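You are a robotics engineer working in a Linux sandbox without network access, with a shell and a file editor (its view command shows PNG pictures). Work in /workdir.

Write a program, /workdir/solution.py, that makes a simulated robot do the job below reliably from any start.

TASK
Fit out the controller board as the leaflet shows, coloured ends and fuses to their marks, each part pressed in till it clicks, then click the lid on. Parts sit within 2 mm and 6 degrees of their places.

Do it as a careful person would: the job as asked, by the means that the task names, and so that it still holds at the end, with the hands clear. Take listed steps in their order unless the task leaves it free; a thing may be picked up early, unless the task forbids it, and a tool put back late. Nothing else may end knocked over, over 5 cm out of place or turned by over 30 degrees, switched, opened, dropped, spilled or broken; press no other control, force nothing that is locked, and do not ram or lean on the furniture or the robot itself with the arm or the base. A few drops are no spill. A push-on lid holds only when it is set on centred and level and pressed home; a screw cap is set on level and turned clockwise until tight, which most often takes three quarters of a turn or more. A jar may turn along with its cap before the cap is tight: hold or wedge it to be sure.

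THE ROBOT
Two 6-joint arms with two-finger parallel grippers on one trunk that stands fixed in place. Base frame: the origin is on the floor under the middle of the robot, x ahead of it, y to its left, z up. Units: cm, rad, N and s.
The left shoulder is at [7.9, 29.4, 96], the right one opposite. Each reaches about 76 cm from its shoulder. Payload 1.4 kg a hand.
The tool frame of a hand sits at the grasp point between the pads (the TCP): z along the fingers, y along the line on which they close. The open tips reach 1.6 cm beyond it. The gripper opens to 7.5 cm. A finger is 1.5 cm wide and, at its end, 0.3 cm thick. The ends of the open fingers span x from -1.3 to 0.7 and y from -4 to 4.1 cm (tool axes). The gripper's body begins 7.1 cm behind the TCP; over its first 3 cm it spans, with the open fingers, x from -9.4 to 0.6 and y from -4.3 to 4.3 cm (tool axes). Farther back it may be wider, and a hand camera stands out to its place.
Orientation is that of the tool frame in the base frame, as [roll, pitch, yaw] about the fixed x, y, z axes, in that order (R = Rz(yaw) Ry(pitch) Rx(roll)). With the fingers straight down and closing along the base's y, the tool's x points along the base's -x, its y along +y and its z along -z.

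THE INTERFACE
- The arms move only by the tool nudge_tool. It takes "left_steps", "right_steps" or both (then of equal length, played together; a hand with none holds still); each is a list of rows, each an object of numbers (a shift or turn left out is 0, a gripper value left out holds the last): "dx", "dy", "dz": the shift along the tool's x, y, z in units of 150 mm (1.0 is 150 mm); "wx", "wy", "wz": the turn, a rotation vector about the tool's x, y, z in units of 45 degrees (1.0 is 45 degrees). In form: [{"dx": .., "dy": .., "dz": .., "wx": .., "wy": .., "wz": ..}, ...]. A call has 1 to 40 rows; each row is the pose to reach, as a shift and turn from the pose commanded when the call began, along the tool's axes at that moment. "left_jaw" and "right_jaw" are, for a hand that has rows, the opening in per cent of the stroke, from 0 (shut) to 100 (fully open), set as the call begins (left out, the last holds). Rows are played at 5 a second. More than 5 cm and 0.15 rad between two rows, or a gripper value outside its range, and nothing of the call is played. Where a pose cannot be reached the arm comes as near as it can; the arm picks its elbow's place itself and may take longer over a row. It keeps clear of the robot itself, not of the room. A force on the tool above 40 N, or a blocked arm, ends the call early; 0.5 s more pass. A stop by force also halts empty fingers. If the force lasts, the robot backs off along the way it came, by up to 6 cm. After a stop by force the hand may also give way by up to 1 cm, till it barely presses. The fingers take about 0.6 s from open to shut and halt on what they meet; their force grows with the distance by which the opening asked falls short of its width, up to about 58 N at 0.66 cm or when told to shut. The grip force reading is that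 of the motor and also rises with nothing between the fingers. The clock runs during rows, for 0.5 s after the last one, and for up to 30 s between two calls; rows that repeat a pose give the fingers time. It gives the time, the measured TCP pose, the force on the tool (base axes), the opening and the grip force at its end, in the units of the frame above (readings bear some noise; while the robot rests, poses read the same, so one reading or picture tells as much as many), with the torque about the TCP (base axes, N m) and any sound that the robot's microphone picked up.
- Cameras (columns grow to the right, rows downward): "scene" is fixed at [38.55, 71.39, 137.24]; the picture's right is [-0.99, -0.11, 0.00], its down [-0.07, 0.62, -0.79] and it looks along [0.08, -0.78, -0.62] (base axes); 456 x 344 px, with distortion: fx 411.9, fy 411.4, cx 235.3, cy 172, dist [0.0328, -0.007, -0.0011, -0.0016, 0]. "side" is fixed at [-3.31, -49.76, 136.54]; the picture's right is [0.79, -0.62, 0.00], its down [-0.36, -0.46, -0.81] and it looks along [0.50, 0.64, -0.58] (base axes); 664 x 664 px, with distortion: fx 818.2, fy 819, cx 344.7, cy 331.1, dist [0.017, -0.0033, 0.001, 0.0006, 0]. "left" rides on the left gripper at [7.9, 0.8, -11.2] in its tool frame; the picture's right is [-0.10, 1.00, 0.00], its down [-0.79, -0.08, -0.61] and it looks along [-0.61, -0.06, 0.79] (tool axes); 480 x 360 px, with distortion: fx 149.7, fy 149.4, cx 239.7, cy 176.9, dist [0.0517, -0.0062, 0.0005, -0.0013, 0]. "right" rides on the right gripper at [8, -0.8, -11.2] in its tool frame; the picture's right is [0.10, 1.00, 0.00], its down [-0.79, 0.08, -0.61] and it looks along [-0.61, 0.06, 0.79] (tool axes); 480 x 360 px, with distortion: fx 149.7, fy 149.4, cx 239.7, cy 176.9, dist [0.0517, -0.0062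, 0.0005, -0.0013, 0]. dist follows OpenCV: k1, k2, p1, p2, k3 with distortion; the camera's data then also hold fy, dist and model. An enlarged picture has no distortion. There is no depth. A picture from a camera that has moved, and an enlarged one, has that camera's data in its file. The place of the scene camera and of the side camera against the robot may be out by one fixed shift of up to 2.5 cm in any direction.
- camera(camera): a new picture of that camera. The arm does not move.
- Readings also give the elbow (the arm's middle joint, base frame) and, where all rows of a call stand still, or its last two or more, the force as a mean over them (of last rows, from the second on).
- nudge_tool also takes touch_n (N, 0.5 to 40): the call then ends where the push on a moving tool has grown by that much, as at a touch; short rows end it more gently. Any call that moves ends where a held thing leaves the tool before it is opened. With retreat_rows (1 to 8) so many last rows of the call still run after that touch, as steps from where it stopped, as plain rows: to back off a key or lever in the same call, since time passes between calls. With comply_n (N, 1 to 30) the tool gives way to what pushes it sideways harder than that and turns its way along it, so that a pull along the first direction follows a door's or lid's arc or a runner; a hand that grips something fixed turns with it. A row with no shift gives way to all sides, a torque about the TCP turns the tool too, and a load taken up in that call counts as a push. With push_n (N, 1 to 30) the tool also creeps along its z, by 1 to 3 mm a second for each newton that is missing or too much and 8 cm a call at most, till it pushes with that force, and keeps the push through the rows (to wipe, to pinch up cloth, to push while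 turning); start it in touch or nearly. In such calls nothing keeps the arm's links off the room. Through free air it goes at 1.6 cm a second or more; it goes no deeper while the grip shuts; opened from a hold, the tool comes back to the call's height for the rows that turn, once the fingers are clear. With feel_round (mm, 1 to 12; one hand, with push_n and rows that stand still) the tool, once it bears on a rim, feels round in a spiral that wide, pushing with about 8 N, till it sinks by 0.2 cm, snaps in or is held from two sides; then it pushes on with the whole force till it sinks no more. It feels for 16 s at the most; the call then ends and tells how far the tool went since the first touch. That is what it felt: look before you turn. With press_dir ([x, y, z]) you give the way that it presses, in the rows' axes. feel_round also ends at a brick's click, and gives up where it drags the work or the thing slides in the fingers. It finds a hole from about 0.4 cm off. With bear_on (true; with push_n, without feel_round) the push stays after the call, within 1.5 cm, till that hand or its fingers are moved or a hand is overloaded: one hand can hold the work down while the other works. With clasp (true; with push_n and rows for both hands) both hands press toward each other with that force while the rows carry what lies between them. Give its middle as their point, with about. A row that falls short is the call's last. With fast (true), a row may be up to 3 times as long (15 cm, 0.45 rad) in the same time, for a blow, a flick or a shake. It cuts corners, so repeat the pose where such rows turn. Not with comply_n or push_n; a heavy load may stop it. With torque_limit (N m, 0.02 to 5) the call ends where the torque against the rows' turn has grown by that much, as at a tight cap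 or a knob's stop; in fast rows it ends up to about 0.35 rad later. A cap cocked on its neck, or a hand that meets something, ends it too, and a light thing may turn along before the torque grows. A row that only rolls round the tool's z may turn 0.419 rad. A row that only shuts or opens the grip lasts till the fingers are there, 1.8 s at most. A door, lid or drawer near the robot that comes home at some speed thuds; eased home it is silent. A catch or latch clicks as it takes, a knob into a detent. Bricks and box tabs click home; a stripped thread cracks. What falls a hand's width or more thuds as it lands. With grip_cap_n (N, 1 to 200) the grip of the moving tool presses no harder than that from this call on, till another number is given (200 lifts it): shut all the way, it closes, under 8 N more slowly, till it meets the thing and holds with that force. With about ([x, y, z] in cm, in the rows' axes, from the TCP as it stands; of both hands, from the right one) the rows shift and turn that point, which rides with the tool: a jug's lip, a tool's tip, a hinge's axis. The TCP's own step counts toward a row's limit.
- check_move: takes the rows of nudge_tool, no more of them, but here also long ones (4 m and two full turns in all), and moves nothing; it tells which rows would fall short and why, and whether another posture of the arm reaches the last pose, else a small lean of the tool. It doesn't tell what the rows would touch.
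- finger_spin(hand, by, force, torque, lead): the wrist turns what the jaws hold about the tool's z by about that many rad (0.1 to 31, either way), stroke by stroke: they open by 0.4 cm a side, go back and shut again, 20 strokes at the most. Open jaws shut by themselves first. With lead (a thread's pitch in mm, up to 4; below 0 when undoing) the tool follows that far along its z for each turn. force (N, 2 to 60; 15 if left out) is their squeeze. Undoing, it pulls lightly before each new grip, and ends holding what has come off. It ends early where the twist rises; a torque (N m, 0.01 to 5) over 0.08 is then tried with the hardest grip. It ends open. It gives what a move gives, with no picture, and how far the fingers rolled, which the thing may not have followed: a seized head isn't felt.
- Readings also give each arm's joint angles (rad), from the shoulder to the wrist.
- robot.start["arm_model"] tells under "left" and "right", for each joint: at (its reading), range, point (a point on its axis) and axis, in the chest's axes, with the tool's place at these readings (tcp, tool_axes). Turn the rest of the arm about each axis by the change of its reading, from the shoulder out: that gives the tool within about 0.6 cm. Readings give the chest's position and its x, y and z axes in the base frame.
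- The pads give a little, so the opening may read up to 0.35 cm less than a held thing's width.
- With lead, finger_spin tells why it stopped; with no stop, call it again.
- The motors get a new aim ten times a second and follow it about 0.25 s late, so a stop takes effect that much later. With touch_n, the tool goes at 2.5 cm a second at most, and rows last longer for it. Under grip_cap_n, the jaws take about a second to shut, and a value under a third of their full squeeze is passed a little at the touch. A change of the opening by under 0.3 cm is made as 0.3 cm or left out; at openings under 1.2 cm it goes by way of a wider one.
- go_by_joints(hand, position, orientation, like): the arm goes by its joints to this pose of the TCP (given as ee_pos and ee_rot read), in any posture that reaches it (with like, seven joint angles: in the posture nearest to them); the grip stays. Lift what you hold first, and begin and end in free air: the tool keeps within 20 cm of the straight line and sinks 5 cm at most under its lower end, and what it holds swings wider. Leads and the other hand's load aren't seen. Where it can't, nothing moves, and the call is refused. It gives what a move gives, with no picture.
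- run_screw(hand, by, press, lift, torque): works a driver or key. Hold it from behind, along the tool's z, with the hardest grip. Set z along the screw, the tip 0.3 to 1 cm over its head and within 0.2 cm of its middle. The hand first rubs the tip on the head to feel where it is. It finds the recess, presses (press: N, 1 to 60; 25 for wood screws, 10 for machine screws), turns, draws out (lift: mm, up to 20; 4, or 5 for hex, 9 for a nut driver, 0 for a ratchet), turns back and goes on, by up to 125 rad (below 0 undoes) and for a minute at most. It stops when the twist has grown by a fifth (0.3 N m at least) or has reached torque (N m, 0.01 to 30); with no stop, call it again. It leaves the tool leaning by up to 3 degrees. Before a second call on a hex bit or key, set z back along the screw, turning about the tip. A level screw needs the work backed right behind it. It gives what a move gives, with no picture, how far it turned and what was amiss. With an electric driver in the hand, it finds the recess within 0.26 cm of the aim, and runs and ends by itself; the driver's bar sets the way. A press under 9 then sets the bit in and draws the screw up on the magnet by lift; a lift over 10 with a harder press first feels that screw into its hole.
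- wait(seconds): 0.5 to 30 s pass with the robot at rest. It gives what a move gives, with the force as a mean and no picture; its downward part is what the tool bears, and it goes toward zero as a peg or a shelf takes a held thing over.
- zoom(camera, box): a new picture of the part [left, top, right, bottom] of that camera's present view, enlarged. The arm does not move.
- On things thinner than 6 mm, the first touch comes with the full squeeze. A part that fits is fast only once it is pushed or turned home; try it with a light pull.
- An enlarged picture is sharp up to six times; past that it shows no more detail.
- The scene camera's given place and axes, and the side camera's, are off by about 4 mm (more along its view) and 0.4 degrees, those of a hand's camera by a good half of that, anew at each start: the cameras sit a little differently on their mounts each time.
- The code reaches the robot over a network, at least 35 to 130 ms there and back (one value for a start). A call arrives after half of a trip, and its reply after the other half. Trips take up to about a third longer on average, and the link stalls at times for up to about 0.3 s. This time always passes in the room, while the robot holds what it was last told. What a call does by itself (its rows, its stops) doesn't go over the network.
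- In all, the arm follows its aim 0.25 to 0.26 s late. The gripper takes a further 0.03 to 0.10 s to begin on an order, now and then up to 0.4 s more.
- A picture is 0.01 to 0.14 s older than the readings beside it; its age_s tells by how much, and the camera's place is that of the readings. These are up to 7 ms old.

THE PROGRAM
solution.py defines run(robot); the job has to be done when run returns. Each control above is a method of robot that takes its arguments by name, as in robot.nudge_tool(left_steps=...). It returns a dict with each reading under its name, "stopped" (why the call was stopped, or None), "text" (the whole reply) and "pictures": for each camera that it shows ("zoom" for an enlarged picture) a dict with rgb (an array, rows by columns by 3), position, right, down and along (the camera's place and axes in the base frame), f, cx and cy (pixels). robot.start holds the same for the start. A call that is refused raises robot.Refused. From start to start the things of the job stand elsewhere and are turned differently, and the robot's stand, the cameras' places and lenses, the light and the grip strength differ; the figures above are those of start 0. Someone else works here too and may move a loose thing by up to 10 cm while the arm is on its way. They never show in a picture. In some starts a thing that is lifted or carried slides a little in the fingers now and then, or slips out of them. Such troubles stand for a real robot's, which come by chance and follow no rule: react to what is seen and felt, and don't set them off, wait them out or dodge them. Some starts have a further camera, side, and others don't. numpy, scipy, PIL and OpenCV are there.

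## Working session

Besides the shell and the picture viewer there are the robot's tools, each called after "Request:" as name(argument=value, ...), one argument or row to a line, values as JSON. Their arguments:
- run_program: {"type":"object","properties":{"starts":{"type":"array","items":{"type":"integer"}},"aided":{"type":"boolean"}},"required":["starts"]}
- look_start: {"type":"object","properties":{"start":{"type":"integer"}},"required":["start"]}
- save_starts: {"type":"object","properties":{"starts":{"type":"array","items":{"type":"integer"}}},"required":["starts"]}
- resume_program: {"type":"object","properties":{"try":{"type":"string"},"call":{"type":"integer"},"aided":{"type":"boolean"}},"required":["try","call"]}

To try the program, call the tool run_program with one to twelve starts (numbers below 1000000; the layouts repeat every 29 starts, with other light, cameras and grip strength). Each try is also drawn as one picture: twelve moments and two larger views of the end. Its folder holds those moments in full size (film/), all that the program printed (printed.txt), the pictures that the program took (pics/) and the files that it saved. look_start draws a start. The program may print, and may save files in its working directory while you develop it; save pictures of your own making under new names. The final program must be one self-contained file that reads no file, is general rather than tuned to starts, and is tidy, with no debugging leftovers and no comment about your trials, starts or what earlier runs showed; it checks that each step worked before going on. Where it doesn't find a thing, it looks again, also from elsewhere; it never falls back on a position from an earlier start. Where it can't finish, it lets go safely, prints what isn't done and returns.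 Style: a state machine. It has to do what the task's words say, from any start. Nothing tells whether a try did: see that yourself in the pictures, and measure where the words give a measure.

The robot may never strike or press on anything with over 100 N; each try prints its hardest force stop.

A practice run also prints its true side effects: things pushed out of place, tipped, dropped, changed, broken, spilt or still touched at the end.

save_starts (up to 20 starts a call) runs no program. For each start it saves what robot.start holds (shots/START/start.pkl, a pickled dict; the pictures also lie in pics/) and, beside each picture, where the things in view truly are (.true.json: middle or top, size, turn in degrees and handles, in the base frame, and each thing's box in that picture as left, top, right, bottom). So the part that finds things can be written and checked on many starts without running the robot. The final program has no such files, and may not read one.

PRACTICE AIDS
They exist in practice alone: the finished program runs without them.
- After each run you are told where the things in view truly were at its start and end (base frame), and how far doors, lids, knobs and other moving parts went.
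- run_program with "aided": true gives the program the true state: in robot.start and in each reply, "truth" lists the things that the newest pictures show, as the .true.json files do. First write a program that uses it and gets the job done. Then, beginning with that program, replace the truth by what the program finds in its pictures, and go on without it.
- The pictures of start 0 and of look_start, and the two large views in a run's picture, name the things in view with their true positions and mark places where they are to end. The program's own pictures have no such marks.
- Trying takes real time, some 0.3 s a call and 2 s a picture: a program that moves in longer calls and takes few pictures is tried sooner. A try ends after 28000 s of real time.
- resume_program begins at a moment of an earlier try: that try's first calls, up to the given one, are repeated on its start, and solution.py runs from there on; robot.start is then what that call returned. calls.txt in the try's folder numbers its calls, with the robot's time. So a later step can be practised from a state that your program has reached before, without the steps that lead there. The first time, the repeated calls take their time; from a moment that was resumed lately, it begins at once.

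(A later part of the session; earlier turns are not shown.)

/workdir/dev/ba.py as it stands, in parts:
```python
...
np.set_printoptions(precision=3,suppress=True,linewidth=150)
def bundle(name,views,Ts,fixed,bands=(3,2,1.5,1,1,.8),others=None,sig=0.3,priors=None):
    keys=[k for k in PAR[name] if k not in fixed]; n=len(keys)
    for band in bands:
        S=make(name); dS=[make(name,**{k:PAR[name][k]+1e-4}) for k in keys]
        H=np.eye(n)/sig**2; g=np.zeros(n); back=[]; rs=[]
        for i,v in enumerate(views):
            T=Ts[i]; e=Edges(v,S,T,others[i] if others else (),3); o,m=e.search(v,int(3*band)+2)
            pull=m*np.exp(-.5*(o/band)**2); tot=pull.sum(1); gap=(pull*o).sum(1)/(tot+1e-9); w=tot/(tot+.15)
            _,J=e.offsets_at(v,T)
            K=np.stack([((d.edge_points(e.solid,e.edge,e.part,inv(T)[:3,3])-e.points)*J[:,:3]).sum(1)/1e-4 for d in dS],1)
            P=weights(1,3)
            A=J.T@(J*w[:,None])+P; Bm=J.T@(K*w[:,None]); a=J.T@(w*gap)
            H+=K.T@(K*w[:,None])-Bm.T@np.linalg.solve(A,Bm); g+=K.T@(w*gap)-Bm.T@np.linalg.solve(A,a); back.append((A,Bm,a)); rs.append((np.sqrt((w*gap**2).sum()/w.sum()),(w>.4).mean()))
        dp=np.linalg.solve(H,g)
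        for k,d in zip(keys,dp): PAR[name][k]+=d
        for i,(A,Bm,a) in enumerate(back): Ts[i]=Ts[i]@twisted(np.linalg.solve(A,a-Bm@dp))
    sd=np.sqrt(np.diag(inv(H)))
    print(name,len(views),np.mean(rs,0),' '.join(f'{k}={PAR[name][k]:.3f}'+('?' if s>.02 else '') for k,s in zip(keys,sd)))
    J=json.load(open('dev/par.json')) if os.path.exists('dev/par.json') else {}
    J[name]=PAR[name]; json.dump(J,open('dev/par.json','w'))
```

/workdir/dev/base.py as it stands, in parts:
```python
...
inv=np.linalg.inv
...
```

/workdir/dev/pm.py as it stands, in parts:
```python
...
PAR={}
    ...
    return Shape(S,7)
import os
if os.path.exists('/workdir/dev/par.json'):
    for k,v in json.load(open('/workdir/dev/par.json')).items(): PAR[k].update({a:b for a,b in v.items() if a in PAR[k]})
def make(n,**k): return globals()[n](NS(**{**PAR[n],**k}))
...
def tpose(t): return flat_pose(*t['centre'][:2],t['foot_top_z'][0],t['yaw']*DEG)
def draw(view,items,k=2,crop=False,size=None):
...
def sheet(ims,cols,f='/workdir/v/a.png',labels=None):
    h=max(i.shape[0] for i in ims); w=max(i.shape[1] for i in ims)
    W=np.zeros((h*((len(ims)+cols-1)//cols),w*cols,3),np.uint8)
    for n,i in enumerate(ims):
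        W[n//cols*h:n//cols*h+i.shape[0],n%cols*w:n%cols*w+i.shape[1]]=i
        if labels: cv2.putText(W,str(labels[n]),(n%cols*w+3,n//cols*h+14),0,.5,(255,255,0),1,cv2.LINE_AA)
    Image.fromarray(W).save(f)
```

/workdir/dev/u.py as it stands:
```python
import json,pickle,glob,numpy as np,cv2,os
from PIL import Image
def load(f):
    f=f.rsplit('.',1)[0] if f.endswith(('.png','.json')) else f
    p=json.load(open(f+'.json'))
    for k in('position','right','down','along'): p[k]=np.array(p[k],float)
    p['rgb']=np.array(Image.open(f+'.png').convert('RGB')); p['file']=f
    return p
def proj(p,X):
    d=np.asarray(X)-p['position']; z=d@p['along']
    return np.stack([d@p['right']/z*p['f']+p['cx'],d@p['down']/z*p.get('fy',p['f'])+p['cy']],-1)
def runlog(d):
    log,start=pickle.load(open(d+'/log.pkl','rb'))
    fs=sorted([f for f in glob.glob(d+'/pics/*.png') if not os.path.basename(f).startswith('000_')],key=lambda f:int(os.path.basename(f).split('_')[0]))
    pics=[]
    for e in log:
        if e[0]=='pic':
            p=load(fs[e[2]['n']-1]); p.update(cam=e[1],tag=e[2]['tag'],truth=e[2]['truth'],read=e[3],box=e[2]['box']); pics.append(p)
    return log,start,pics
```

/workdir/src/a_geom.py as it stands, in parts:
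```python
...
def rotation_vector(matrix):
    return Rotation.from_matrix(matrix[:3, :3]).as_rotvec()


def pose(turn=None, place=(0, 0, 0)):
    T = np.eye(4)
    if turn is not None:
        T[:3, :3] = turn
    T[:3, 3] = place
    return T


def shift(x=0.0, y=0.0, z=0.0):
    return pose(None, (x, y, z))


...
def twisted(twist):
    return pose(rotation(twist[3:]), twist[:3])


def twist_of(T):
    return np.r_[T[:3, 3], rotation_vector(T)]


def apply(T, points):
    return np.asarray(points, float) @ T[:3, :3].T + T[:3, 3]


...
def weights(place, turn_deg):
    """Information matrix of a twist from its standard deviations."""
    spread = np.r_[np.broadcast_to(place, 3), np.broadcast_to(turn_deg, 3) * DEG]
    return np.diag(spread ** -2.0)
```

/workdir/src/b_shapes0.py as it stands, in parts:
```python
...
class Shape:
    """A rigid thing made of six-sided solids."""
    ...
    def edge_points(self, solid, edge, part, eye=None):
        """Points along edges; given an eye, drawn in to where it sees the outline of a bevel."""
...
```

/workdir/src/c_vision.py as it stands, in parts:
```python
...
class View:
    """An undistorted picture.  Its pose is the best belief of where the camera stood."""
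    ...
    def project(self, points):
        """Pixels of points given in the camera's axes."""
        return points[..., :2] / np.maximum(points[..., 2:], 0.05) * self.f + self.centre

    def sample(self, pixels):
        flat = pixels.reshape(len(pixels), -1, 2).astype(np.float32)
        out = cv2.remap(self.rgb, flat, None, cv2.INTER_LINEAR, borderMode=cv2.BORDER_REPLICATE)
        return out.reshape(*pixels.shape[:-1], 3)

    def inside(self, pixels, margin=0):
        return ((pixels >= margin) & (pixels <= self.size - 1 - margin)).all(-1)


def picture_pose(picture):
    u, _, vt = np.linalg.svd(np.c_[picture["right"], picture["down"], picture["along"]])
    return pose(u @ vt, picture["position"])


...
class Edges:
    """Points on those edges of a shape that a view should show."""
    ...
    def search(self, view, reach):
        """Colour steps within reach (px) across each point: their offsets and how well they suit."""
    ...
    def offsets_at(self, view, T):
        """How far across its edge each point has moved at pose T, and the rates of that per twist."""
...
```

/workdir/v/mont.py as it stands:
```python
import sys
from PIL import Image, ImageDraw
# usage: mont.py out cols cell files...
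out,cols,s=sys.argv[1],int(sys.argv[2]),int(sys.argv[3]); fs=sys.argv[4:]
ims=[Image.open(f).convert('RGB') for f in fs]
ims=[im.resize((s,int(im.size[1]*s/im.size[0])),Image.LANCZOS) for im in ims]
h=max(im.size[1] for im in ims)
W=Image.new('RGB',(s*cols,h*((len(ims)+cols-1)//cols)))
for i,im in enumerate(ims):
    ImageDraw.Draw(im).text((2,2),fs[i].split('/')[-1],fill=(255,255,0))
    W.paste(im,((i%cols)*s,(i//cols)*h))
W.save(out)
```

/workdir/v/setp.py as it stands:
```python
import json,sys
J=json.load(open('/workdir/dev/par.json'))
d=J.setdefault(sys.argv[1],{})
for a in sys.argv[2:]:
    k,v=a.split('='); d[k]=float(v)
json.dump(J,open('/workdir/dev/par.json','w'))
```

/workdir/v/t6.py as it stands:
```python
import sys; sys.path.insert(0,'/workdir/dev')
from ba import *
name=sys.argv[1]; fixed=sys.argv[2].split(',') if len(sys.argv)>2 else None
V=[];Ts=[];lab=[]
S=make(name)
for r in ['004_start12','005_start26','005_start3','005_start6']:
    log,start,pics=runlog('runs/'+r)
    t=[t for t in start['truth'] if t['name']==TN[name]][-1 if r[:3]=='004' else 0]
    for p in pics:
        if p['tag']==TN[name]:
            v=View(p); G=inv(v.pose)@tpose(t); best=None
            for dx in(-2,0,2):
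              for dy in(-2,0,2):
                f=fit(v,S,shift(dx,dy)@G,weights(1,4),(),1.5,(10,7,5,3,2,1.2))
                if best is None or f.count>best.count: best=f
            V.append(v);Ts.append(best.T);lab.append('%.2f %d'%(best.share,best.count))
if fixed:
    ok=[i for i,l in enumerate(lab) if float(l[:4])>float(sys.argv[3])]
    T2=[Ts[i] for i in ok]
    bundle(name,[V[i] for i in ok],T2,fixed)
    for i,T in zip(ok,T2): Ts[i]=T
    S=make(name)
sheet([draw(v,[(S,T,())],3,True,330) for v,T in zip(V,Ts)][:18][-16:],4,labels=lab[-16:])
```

```bash
cd /workdir && cat > v/t9.py <<'E'
import sys; sys.path.insert(0,'/workdir/dev')
from pm import *
def TT(r,h): return pose(Rotation.from_euler('xyz',r[h+'_ee_rot']).as_matrix(),r[h+'_ee_pos'])
ims=[];lab=[]
for r in ['005_start26','005_start3','005_start6']:
    log,start,pics=runlog('runs/'+r)
    for p in pics:
        if p['tag']=='fingers' and p['read'][p['cam']+'_grip_width']>5:
            h=p['cam']; v=View(p); M=inv(TT(start,h))@picture_pose(load(f'runs/{r}/pics/000_{h}')) if os.path.exists(f'runs/{r}/pics/000_{h}.png') else inv(TT(p['read'],h))@v.pose
            w=p['read'][h+'_grip_width']; print(r,h,w,M[:3,3],rotation_vector(M))
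            for s in(-1,1):
                xs=np.arange(-5,2,1/40); zs=np.arange(-5,3,1/40)
                X=np.stack(np.broadcast_arrays(xs[None],s*w/2,zs[:,None]),-1)
                im=np.clip(255*(v.sample(v.project(apply(inv(M),X)))/255)**.5,0,255).astype(np.uint8).copy()
                im[::40,::4]=255; im[::4,::40]=255; im[200,:]=(255,0,0); im[:,200]=(255,0,0)
                ims.append(im); lab.append(f'{r[4:]} {h} {s}')
sheet(ims,4,labels=lab)
E
python3 v/t9.py
```

```text
005_start26 left 7.5 [  8.0582342    0.83115192 -11.22327261] [-0.49672273 -0.54588147  1.60269469]
005_start26 right 7.5 [  7.90115317  -0.65591329 -11.14569227] [-0.53484114 -0.48404509  1.41490993]
005_start3 left 7.5 [  7.95949349   0.66827041 -11.18638807] [-0.498587   -0.54457372  1.60115436]
005_start3 right 7.5 [  8.02117776  -0.77285998 -11.15729783] [-0.53349416 -0.48135063  1.41586606]
005_start6 left 7.49 [  7.86881113   0.79911119 -11.22783295] [-0.49758655 -0.54821923  1.60186672]
005_start6 right 7.49 [  7.96662347  -0.88327275 -11.15593742] [-0.5333715  -0.48398147  1.41460362]
```

View /workdir/v/a.png

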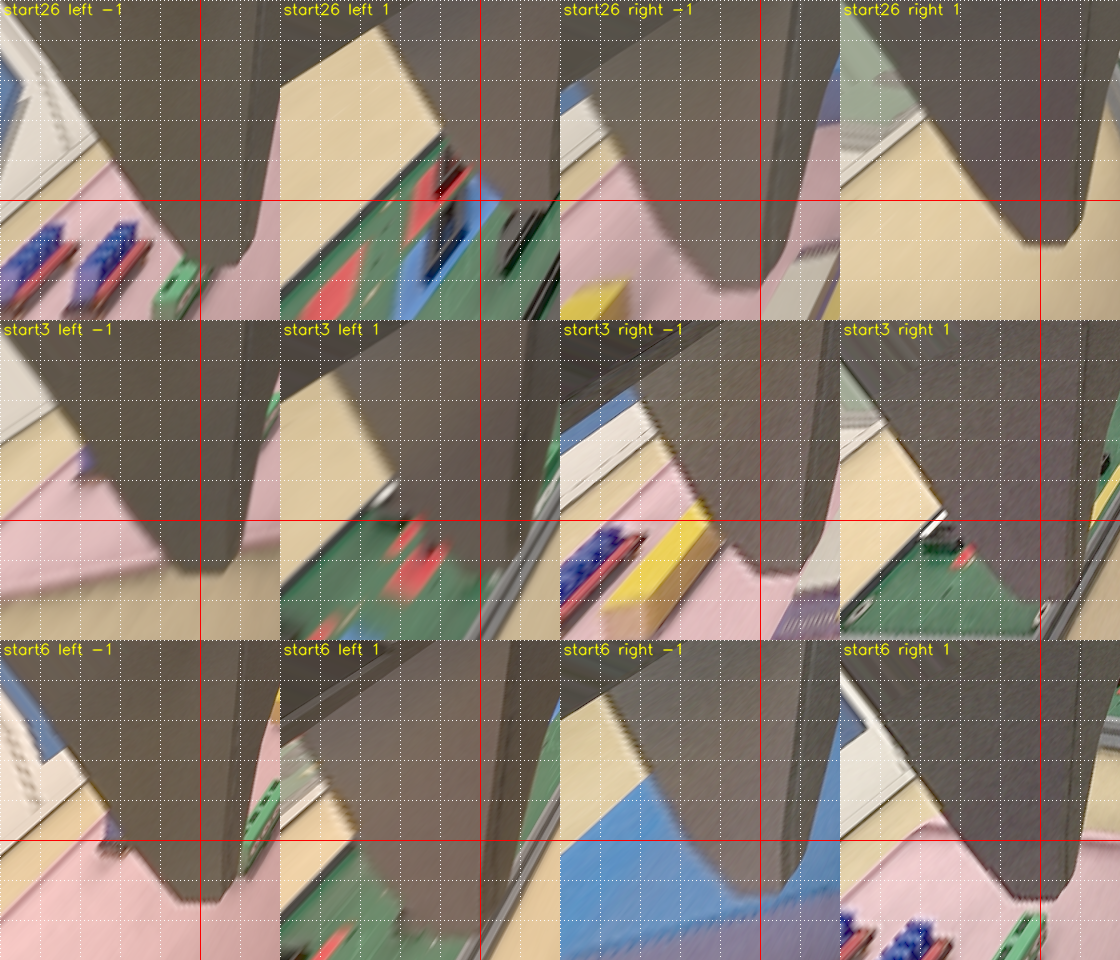

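```bash
cd /workdir && python3 - <<'E'
s=open('dev/pm.py').read()
s=s.replace("import os\nif os.path","""PAR['fingers']=dict(z0=1.6,f0=.35,b0=-.7,t0=.2,g0=0, z1=1.1,f1=.68,b1=-1.15,t1=.3,g1=0, z2=-.6,f2=.8,b2=-2.3,t2=.7,g2=0, z3=-4,f3=1.1,b3=-4.6,t3=2.1,g3=.15,w=3.)
def fingers(p):
    L=[[getattr(p,k+str(i)) for k in 'zbfgt'] for i in range(4)]; S=[]
    for s in(-1,1):
        for a,b in zip(L,L[1:]):
            S.append(('finger',np.array([[l[1+i],s*(p.w/2+l[3+j]),l[0]] for i in(0,1) for j in(0,1) for l in(b,a)]),'outline',0))
    return Shape(S,5)
import os
if os.path""")
open('dev/pm.py','w').write(s)
s=open('dev/ba.py').read()
s=s.replace("priors=None)","priors=None,kw=None)").replace("""            T=Ts[i];""","""            if kw: S=make(name,**kw[i]); dS=[make(name,**kw[i],**{k:PAR[name][k]+1e-4}) for k in keys]
            T=Ts[i];""").replace("P=weights(1,3)","P=weights(1,3) if not priors else priors[i][1]").replace("a=J.T@(w*gap)\n","a=J.T@(w*gap)-(P@twist_of(inv(priors[i][0])@T) if priors else 0)\n")
open('dev/ba.py','w').write(s)
E
cat > v/t10.py <<'E'
import sys; sys.path.insert(0,'/workdir/dev')
from ba import *
from scipy.optimize import least_squares
def TT(r,h): return pose(Rotation.from_euler('xyz',r[h+'_ee_rot']).as_matrix(),r[h+'_ee_pos'])
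V=[];G=[];W=[];grp=[]
for r in ['005_start26','005_start3','005_start6']:
    log,start,pics=runlog('runs/'+r)
    for h in('left','right'):
        P=[p for p in pics if p['tag']=='fingers' and p['cam']==h]
        Ms=[inv(TT(p['read'],h))@picture_pose(p) for p in P]; M=Ms[0]@twisted(np.mean([twist_of(inv(Ms[0])@m) for m in Ms],0))
        G.append(M)
        for p in P: V.append(View(p)); W.append(p['read'][h+'_grip_width']); grp.append(len(G)-1)
        print(r,h,M[:3,3],W[-4:])
E=np.zeros((6,6))
for i in range(6):
    k=4*i+1; f=fit(V[k],make('fingers',w=W[k]),inv(G[i]),weights(.3,.3),(),.6,(7,3,2)); E[i]=twist_of(inv(G[i])@inv(f.T)); 
keys=[k for k in PAR['fingers'] if k not in('w','z0','z3','g0','f2','f3','f1')]
for band in(8,6,4,3,2,1.5,1,1,1):
    n=len(keys); H=np.zeros((n+36,n+36)); g=np.zeros(n+36); H[:n,:n]=np.eye(n)/.1**2
    for i in range(6):
        s=slice(n+6*i,n+6*i+6); H[s,s]=weights(.23,.23)*20; g[s]=-H[s,s]@E[i]
    for v,w,i in zip(V,W,grp):
        T=inv(G[i]@twisted(E[i])); e=Edges(v,make('fingers',w=w),T,(),3); o,m=e.search(v,int(3*band)+2)
        pull=m*np.exp(-.5*(o/band)**2); tot=pull.sum(1); gap=(pull*o).sum(1)/(tot+1e-9); wt=tot/(tot+.15)*(e.points[:,2]>-2.5)
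        _,J=e.offsets_at(v,T); A=np.zeros((len(gap),n+36))
        A[:,:n]=np.stack([((make('fingers',w=w,**{k:PAR['fingers'][k]+1e-4}).edge_points(e.solid,e.edge,e.part)-e.points)*J[:,:3]).sum(1)/1e-4 for k in keys],1)
        A[:,n+6*i:n+6*i+6]=np.stack([e.offsets_at(v,inv(G[i]@twisted(E[i]+d)))[0]/1e-5 for d in np.eye(6)*1e-5],1)
        H+=A.T@(A*wt[:,None]); g+=A.T@(wt*gap)
    d=np.linalg.solve(H,g); E+=d[n:].reshape(6,6)
    for k,x in zip(keys,d): PAR['fingers'][k]+=x
print({k:round(v,3) for k,v in PAR['fingers'].items()}); print(E/np.r_[1,1,1,DEG,DEG,DEG])
J=json.load(open('dev/par.json')); J['fingers']=PAR['fingers']; json.dump(J,open('dev/par.json','w'))
sheet([draw(v,[(make('fingers',w=w),inv(G[i]@twisted(E[i])),())],2,False,480) for v,w,i in list(zip(V,W,grp))[:12]],3)
E
python3 v/t10.py
```

```text
005_start26 left [  8.043   0.826 -11.213] [7.5, 3.04, 1.03, 0.0]
005_start26 right [  7.91   -0.674 -11.15 ] [7.5, 3.05, 1.06, 0.0]
005_start3 left [  7.965   0.695 -11.209] [7.5, 3.02, 1.02, 0.0]
005_start3 right [  8.043  -0.777 -11.155] [7.5, 2.99, 0.98, 0.0]
005_start6 left [  7.826   0.758 -11.216] [7.49, 3.0, 0.99, 0.0]
005_start6 right [  7.997  -0.902 -11.152] [7.49, 3.0, 0.99, 0.0]
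{'z0': 1.6, 'f0': np.float64(0.742), 'b0': np.float64(-0.297), 't0': np.float64(0.276), 'g0': 0, 'z1': np.float64(0.776), 'f1': 0.68, 'b1': np.float64(-1.104), 't1': np.float64(0.456), 'g1': np.float64(-0.011), 'z2': np.float64(-1.225), 'f2': 0.8, 'b2': np.float64(-2.703), 't2': np.float64(0.75), 'g2': np.float64(0.049), 'z3': -4, 'f3': 1.1, 'b3': np.float64(-5.177), 't3': np.float64(1.642), 'g3': np.float64(0.209), 'w': 3.0}
[[-0.141  0.072  0.69  -0.051 -0.008 -0.095]
 [-0.078 -0.233 -0.218  0.097 -0.073 -0.063]
 [-0.001 -0.211  0.098  0.034 -0.089  0.042]
 [ 0.125  0.116 -0.126 -0.091 -0.138 -0.098]
 [ 0.135 -0.182 -0.575  0.05  -0.058 -0.013]
 [ 0.067 -0.277 -0.115  0.045 -0.014 -0.13 ]]
```

View /workdir/v/a.png

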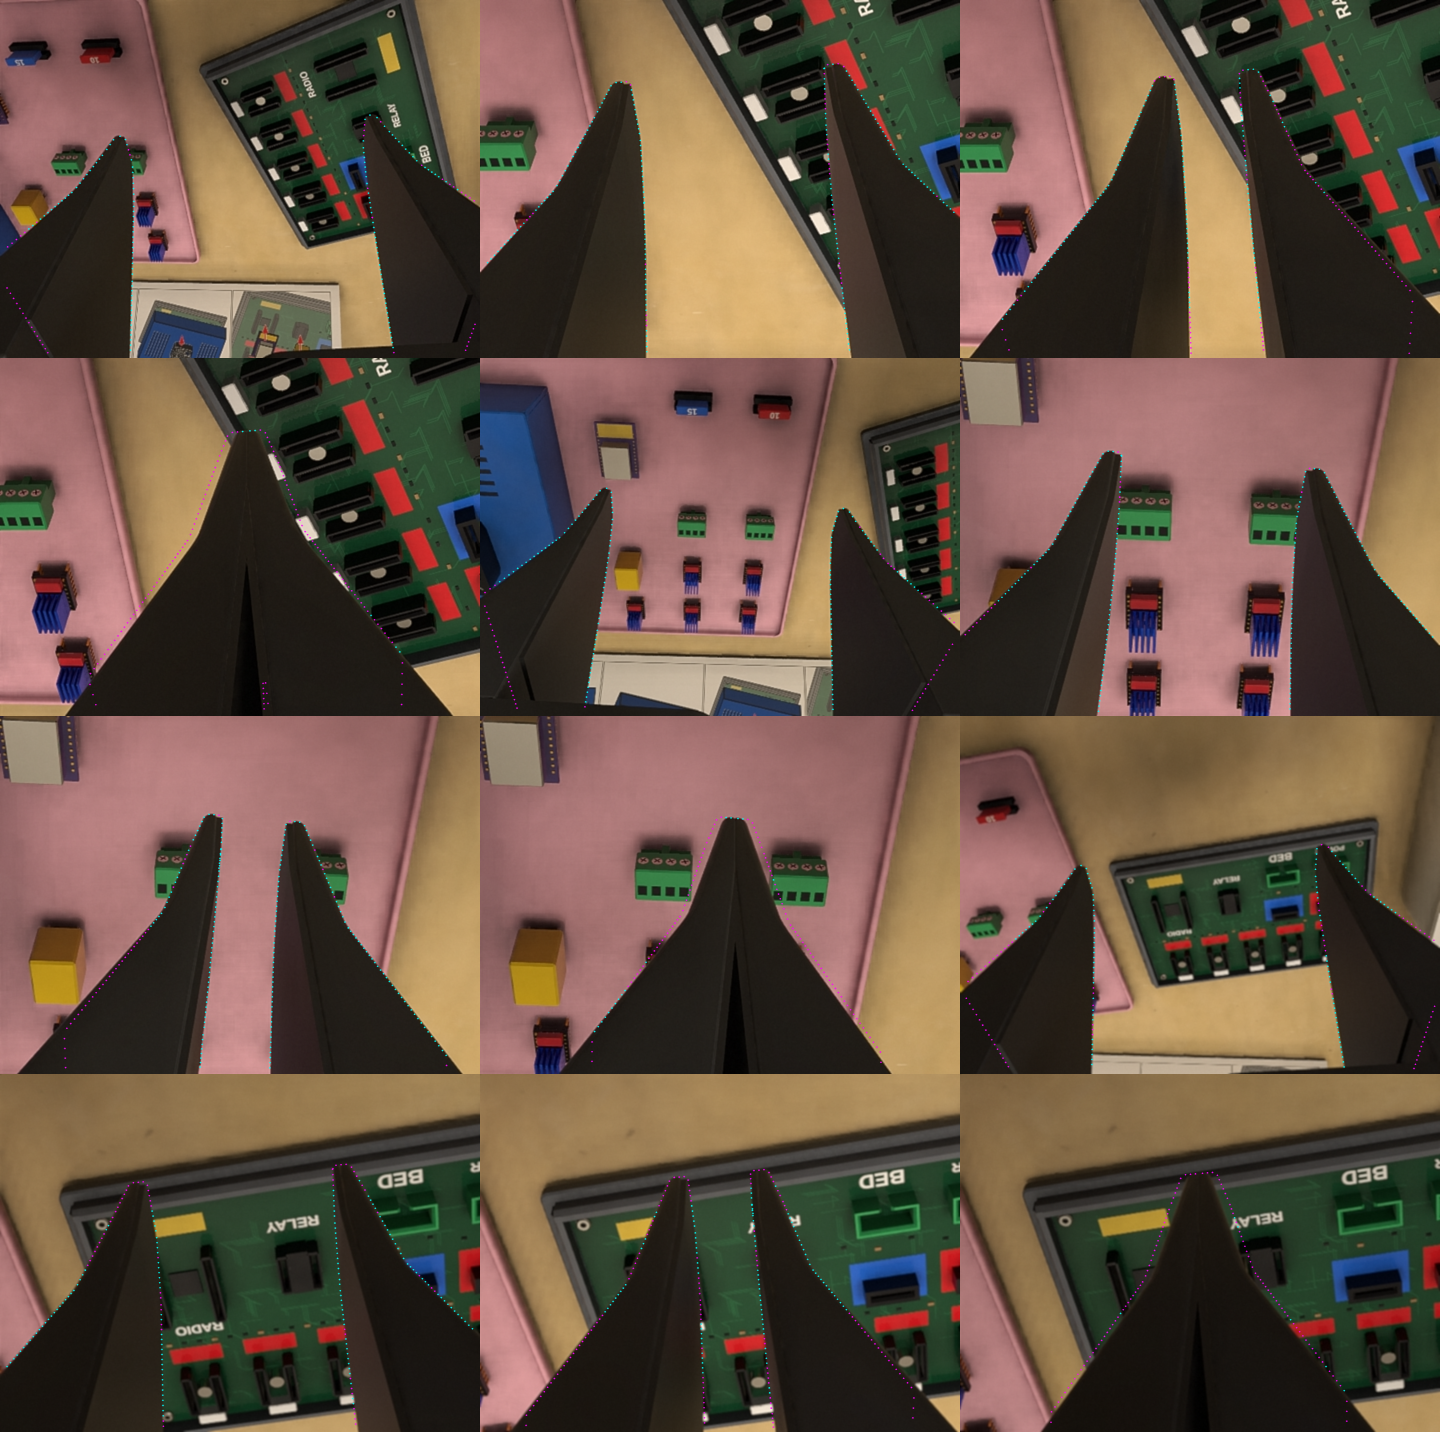

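```bash
cd /workdir && python3 - <<'E'
s=open('v/t10.py').read()
s=s.replace("for p in P: V.append","for p in P[:3]: V.append").replace("k=4*i+1;","k=grp.index(i);")
s=s.replace("E=np.zeros((6,6))\nfor i in range(6):","""for n in range(29):
    st=pickle.load(open(f'shots/{n}/start.pkl','rb'))
    for h in('left','right'):
        p=st['pictures'][h]; G.append(inv(TT(st,h))@picture_pose(p)); V.append(View(p)); W.append(7.5); grp.append(len(G)-1)
N=len(G); E=np.zeros((N,6))
for i in range(N):""").replace("n+36","n+6*N").replace("    for i in range(6):","    for i in range(N):").replace("reshape(6,6)","reshape(N,6)").replace("print(E/np.r_[1,1,1,DEG,DEG,DEG])","E2=E/np.r_[1,1,1,DEG,DEG,DEG];print(E2[:6],E2[[58,59,12,13,18,19]],E2.mean(0),E2.std(0),abs(E2).max(0))")
s=s.replace("'g0','f2','f3','f1')","'g0','g1','g2','f2','f3','f1')").replace("('w','z0','z3'","('w','f0','z3'").replace("(8,6,4,3,2,1.5,1,1,1)","(4,3,2,1.5,1,1,1)")
open('v/t10.py','w').write(s)
E
python3 v/setp.py fingers z0=1.6 f0=0.45 b0=-0.6 z1=0.8 b1=-1.3 g1=0 g2=0 z2=-1.1 b2=-2.7 b3=-5; time python3 v/t10.py | tail -14;  python3 v/t6.py lid W,L 0.1
```

```text
005_start6 left [  7.826   0.758 -11.216] [0.98, 7.49, 3.0, 0.99]
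005_start6 right [  7.997  -0.902 -11.152] [0.99, 7.49, 3.0, 0.99]
{'z0': np.float64(1.474), 'f0': 0.45, 'b0': np.float64(-0.292), 't0': np.float64(0.404), 'g0': 0, 'z1': np.float64(0.921), 'f1': 0.68, 'b1': np.float64(-0.965), 't1': np.float64(0.39), 'g1': 0.0, 'z2': np.float64(-1.389), 'f2': 0.8, 'b2': np.float64(-2.512), 't2': np.float64(0.738), 'g2': 0.0, 'z3': -4, 'f3': 1.1, 'b3': np.float64(-5.575), 't3': np.float64(1.566), 'g3': np.float64(0.297), 'w': 3.0}
[[-0.158  0.179  0.587 -0.071  0.068 -0.084]
 [-0.048 -0.128 -0.31   0.059 -0.186 -0.061]
 [-0.02  -0.105  0.01   0.037 -0.005  0.048]
 [ 0.146  0.226 -0.211 -0.083 -0.219 -0.111]
 [ 0.088 -0.081 -0.647  0.029  0.105 -0.029]
 [ 0.093 -0.171 -0.203  0.026 -0.115 -0.131]] [[-0.083  0.235  0.231 -0.049 -0.021  0.004]
 [-0.085 -0.189 -0.122  0.04  -0.022  0.003]
 [-0.003 -0.1    0.004  0.023 -0.     0.003]
 [ 0.113  0.091 -0.035 -0.021  0.029 -0.007]
 [ 0.053 -0.112 -0.144  0.024  0.014  0.   ]
 [ 0.06  -0.18  -0.101  0.037  0.017 -0.002]] [ 0.027 -0.047 -0.034  0.009  0.001 -0.006] [0.129 0.124 0.152 0.03  0.054 0.026] [0.351 0.325 0.647 0.083 0.219 0.131]
lid 3 [0.356 0.684] top=0.333? fw=3.966? fz=2.838? v0=4.026 vp=0.798 vw=0.285 vl=7.979?
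real	0m8.657s
user	0m12.428s
sys	0m0.345s
```

View /workdir/v/a.png

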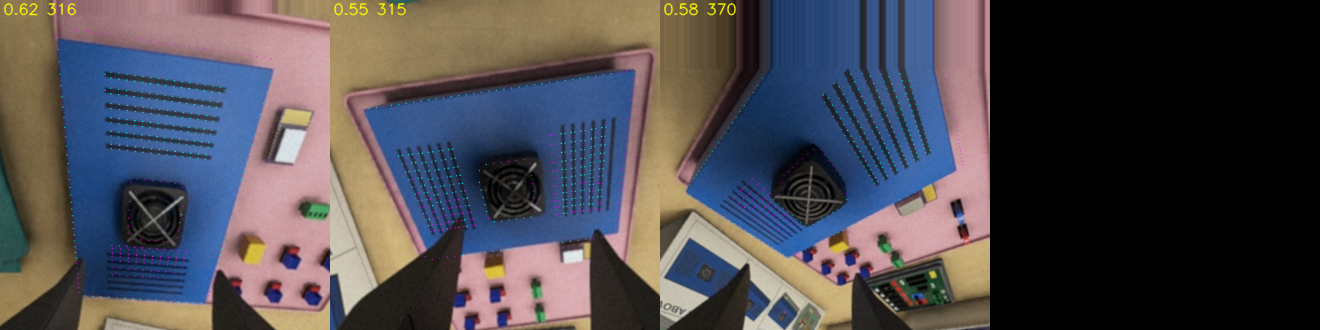

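```bash
cd /workdir && sed -i 's/weights(.23,.23)\*20/weights(.23,.23)*2/; s/(4,3,2,1.5,1,1,1)/(4,3,2,1.5,1,1,1,1,1,.7,.7)/' v/t10.py && python3 v/setp.py fingers z0=1.6 f0=0.45 b0=-0.6 t0=0.25 z1=1.0 b1=-1.2 t1=.38 g1=0 g2=0 z2=-1.3 b2=-2.7 b3=-5;  python3 v/t10.py | tail -12
python3 v/setp.py lid top=3.8 fz=6.3 fw=4 v0=4.4 vp=.8 vw=.3 vl=8
cat > v/t11.py <<'E'
import sys; sys.path.insert(0,'/workdir/dev')
from ba import *
S=make('lid'); V=[];Ts=[];lab=[]
def add(p,t):
    v=View(p); G=inv(v.pose)@tpose(t)
    if not v.inside(v.project(G[:3,3]),20): return
    best=max((fit(v,S,G@shift(dx),weights(1,3),(),r,(7,4,2,1.2)) for dx,r in((0,4),(0,2))),key=lambda f:f.count)
    best=max((fit(v,S,best.T@shift(dx),weights(1,3),(),0,(3,2,1.2)) for dx in(-.8,0,.8)),key=lambda f:f.count)
    if best.share>.4 and best.count>200: V.append(v);Ts.append(best.T);lab.append('%.2f %d'%(best.share,best.count))
log,start,pics=runlog('runs/004_start12')
for p in pics[-3:]: add(p,[t for t in start['truth'] if t['name']=='fan lid'][0])
for n in range(29):
    st=pickle.load(open(f'shots/{n}/start.pkl','rb'))
    for c in('side','right'):
        tr=json.load(open(f'shots/{n}/pics/000_{c}.true.json')); tr=tr['things'] if isinstance(tr,dict) else tr
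        for t in tr:
            if t['name']=='fan lid': add(st['pictures'][c],t)
bundle('lid',V,Ts,['W']); S=make('lid')
sheet([draw(v,[(S,T,())],3,True,400) for v,T in zip(V,Ts)][:8],4,labels=lab)
E
python3 v/t11.py
```

```text
{'z0': np.float64(1.479), 'f0': 0.45, 'b0': np.float64(-0.277), 't0': np.float64(0.38), 'g0': 0, 'z1': np.float64(1.077), 'f1': 0.68, 'b1': np.float64(-0.798), 't1': np.float64(0.384), 'g1': 0.0, 'z2': np.float64(-1.319), 'f2': 0.8, 'b2': np.float64(-2.468), 't2': np.float64(0.748), 'g2': 0.0, 'z3': -4, 'f3': 1.1, 'b3': np.float64(-5.634), 't3': np.float64(1.608), 'g3': np.float64(0.341), 'w': 3.0}
[[-0.171  0.109  0.6   -0.186  0.112 -0.195]
 [-0.034 -0.163 -0.335  0.072 -0.235 -0.063]
 [ 0.015 -0.139  0.011  0.086 -0.147  0.094]
 [ 0.193  0.135 -0.249 -0.341 -0.401 -0.156]
 [ 0.06  -0.114 -0.702 -0.002  0.202 -0.118]
 [ 0.087 -0.237 -0.216 -0.083 -0.088 -0.201]] [[-0.117  0.167  0.583 -0.045 -0.038 -0.049]
 [-0.085 -0.243 -0.215  0.053 -0.022  0.008]
 [-0.004 -0.196  0.075  0.048 -0.006  0.004]
 [ 0.123  0.14  -0.178 -0.038  0.029 -0.023]
 [ 0.097 -0.156 -0.474  0.026  0.019 -0.008]
 [ 0.069 -0.243 -0.17   0.041  0.021  0.006]] [ 0.03  -0.097 -0.059  0.008 -0.    -0.007] [0.145 0.15  0.258 0.062 0.079 0.05 ] [0.38  0.417 0.702 0.341 0.401 0.201]
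lid 13 [0.293 0.806] L=13.549 top=3.394? fw=4.819 fz=5.497? v0=4.512 vp=0.801 vw=0.312 vl=7.914?
```

View /workdir/v/a.png

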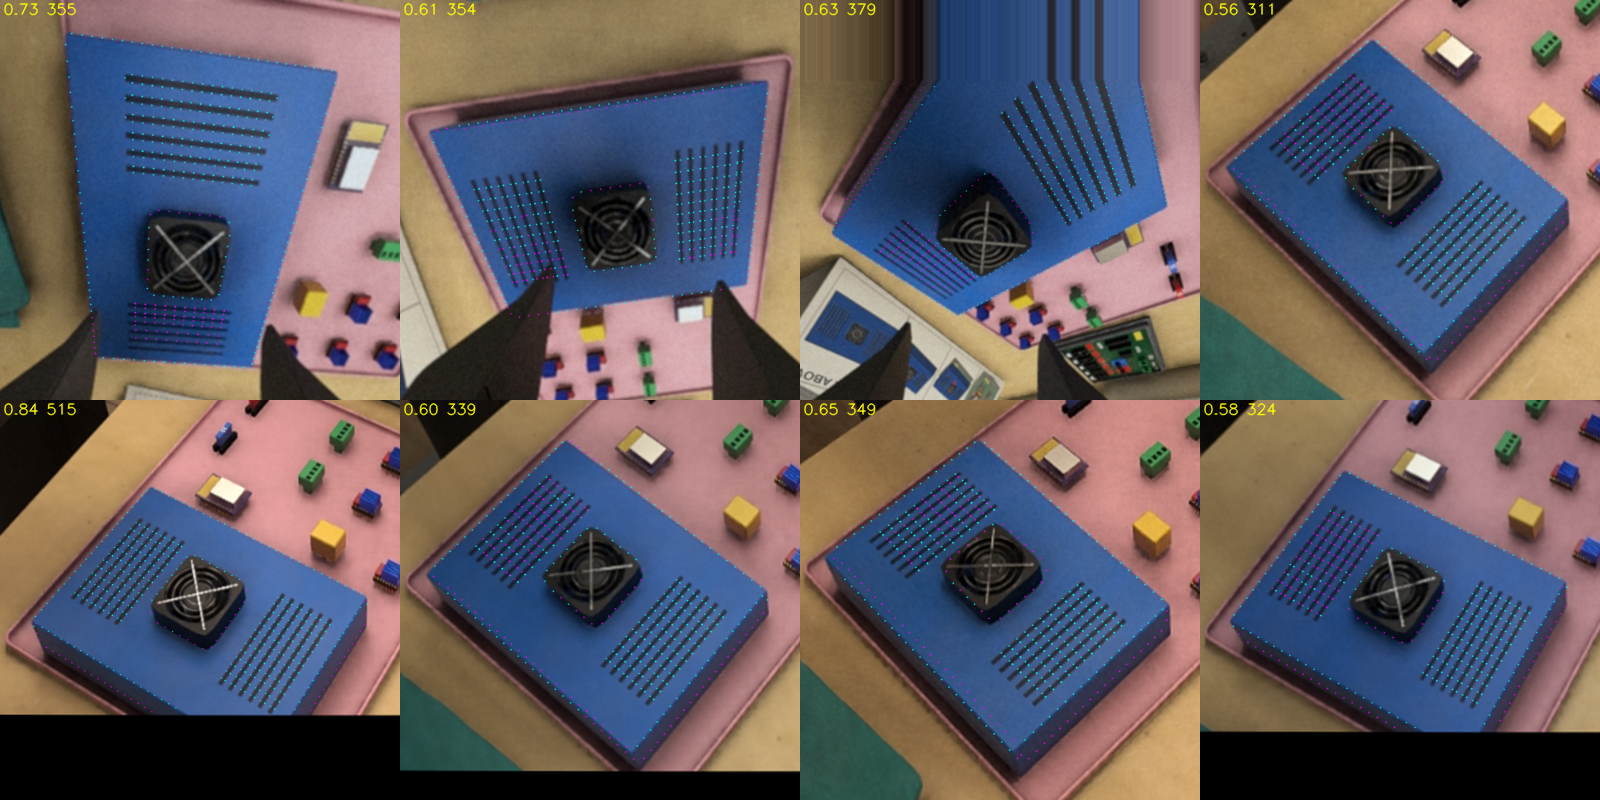

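```bash
cd /workdir && python3 v/mont.py v/c.png 3 520 runs/004_start12/pics/0{04,05,06,07,09,11,14,16,18}_*.png; python3 - <<'E'
import json,glob
for n in range(29):
    d={}
    for c in('side','scene','left','right'):
        tr=json.load(open(f'/workdir/shots/{n}/pics/000_{c}.true.json')); tr=tr['things'] if isinstance(tr,dict) else tr
        for t in tr: d[t['name']]=t
    print(n,[(k[:5],d[k]['centre'][:2],d[k]['yaw']) for k in('controller board','antistatic tray') if k in d])
E
```

```text
0 [('contr', [57.7, 21.3], 0.0), ('antis', [47.9, -7.8], -86.0)]
1 [('contr', [42.8, 20.1], 35.0)]
2 [('contr', [47.8, 18.6], -21.0)]
3 [('contr', [45.7, 10.8], -87.0), ('antis', [43.8, -17.8], -88.0)]
4 [('contr', [48.5, 15.0], -76.0), ('antis', [41.8, -14.2], -90.0)]
5 [('contr', [56.0, 10.5], 168.0), ('antis', [50.2, -17.4], -93.0)]
6 [('contr', [45.6, 15.8], -90.0), ('antis', [40.3, -13.2], -92.0)]
7 [('contr', [46.4, 20.9], -87.0), ('antis', [43.7, -8.3], -88.0)]
8 [('contr', [51.7, 15.9], -99.0), ('antis', [46.0, -13.2], -90.0)]
9 [('contr', [35.7, 17.0], -175.0), ('antis', [43.0, -11.6], -85.0)]
10 [('contr', [50.0, 18.3], 11.0), ('antis', [48.7, -9.0], -91.0)]
11 [('contr', [49.4, 11.9], -174.0), ('antis', [46.8, -19.2], -90.0)]
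12 [('contr', [41.9, 15.5], -92.0), ('antis', [41.1, -12.6], -89.0)]
13 [('contr', [44.2, 21.2], -91.0), ('antis', [41.7, -8.1], -87.0)]
14 [('contr', [44.5, 20.2], -88.0), ('antis', [44.0, -9.0], -89.0)]
15 [('contr', [48.8, 15.5], -90.0)]
16 [('contr', [50.2, 16.0], -171.0), ('antis', [48.7, -11.4], -88.0)]
17 [('contr', [49.4, 21.0], -171.0), ('antis', [46.8, -9.2], -90.0)]
18 [('contr', [49.0, 20.9], -92.0), ('antis', [42.0, -8.0], -92.0)]
19 [('contr', [50.5, 19.9], -26.0), ('antis', [46.8, -9.2], -90.0)]
20 [('contr', [55.5, 17.1], -175.0), ('antis', [47.0, -9.8], -91.0)]
21 [('contr', [49.0, 23.0], 177.0), ('antis', [42.9, -7.8], -88.0)]
22 [('contr', [50.9, 15.5], 178.0)]
23 [('contr', [44.8, 20.8], 97.0), ('antis', [46.3, -8.1], -88.0)]
24 [('contr', [49.0, 20.5], -89.0)]
25 [('contr', [52.9, 11.6], 16.0), ('antis', [48.2, -19.1], -90.0)]
26 [('contr', [41.6, 11.0], -161.0), ('antis', [41.4, -17.9], -93.0)]
27 [('contr', [48.0, 16.0], -91.0), ('antis', [44.0, -13.1], -91.0)]
28 [('contr', [47.0, 23.0], 3.0), ('antis', [49.2, -6.9], -80.0)]
```

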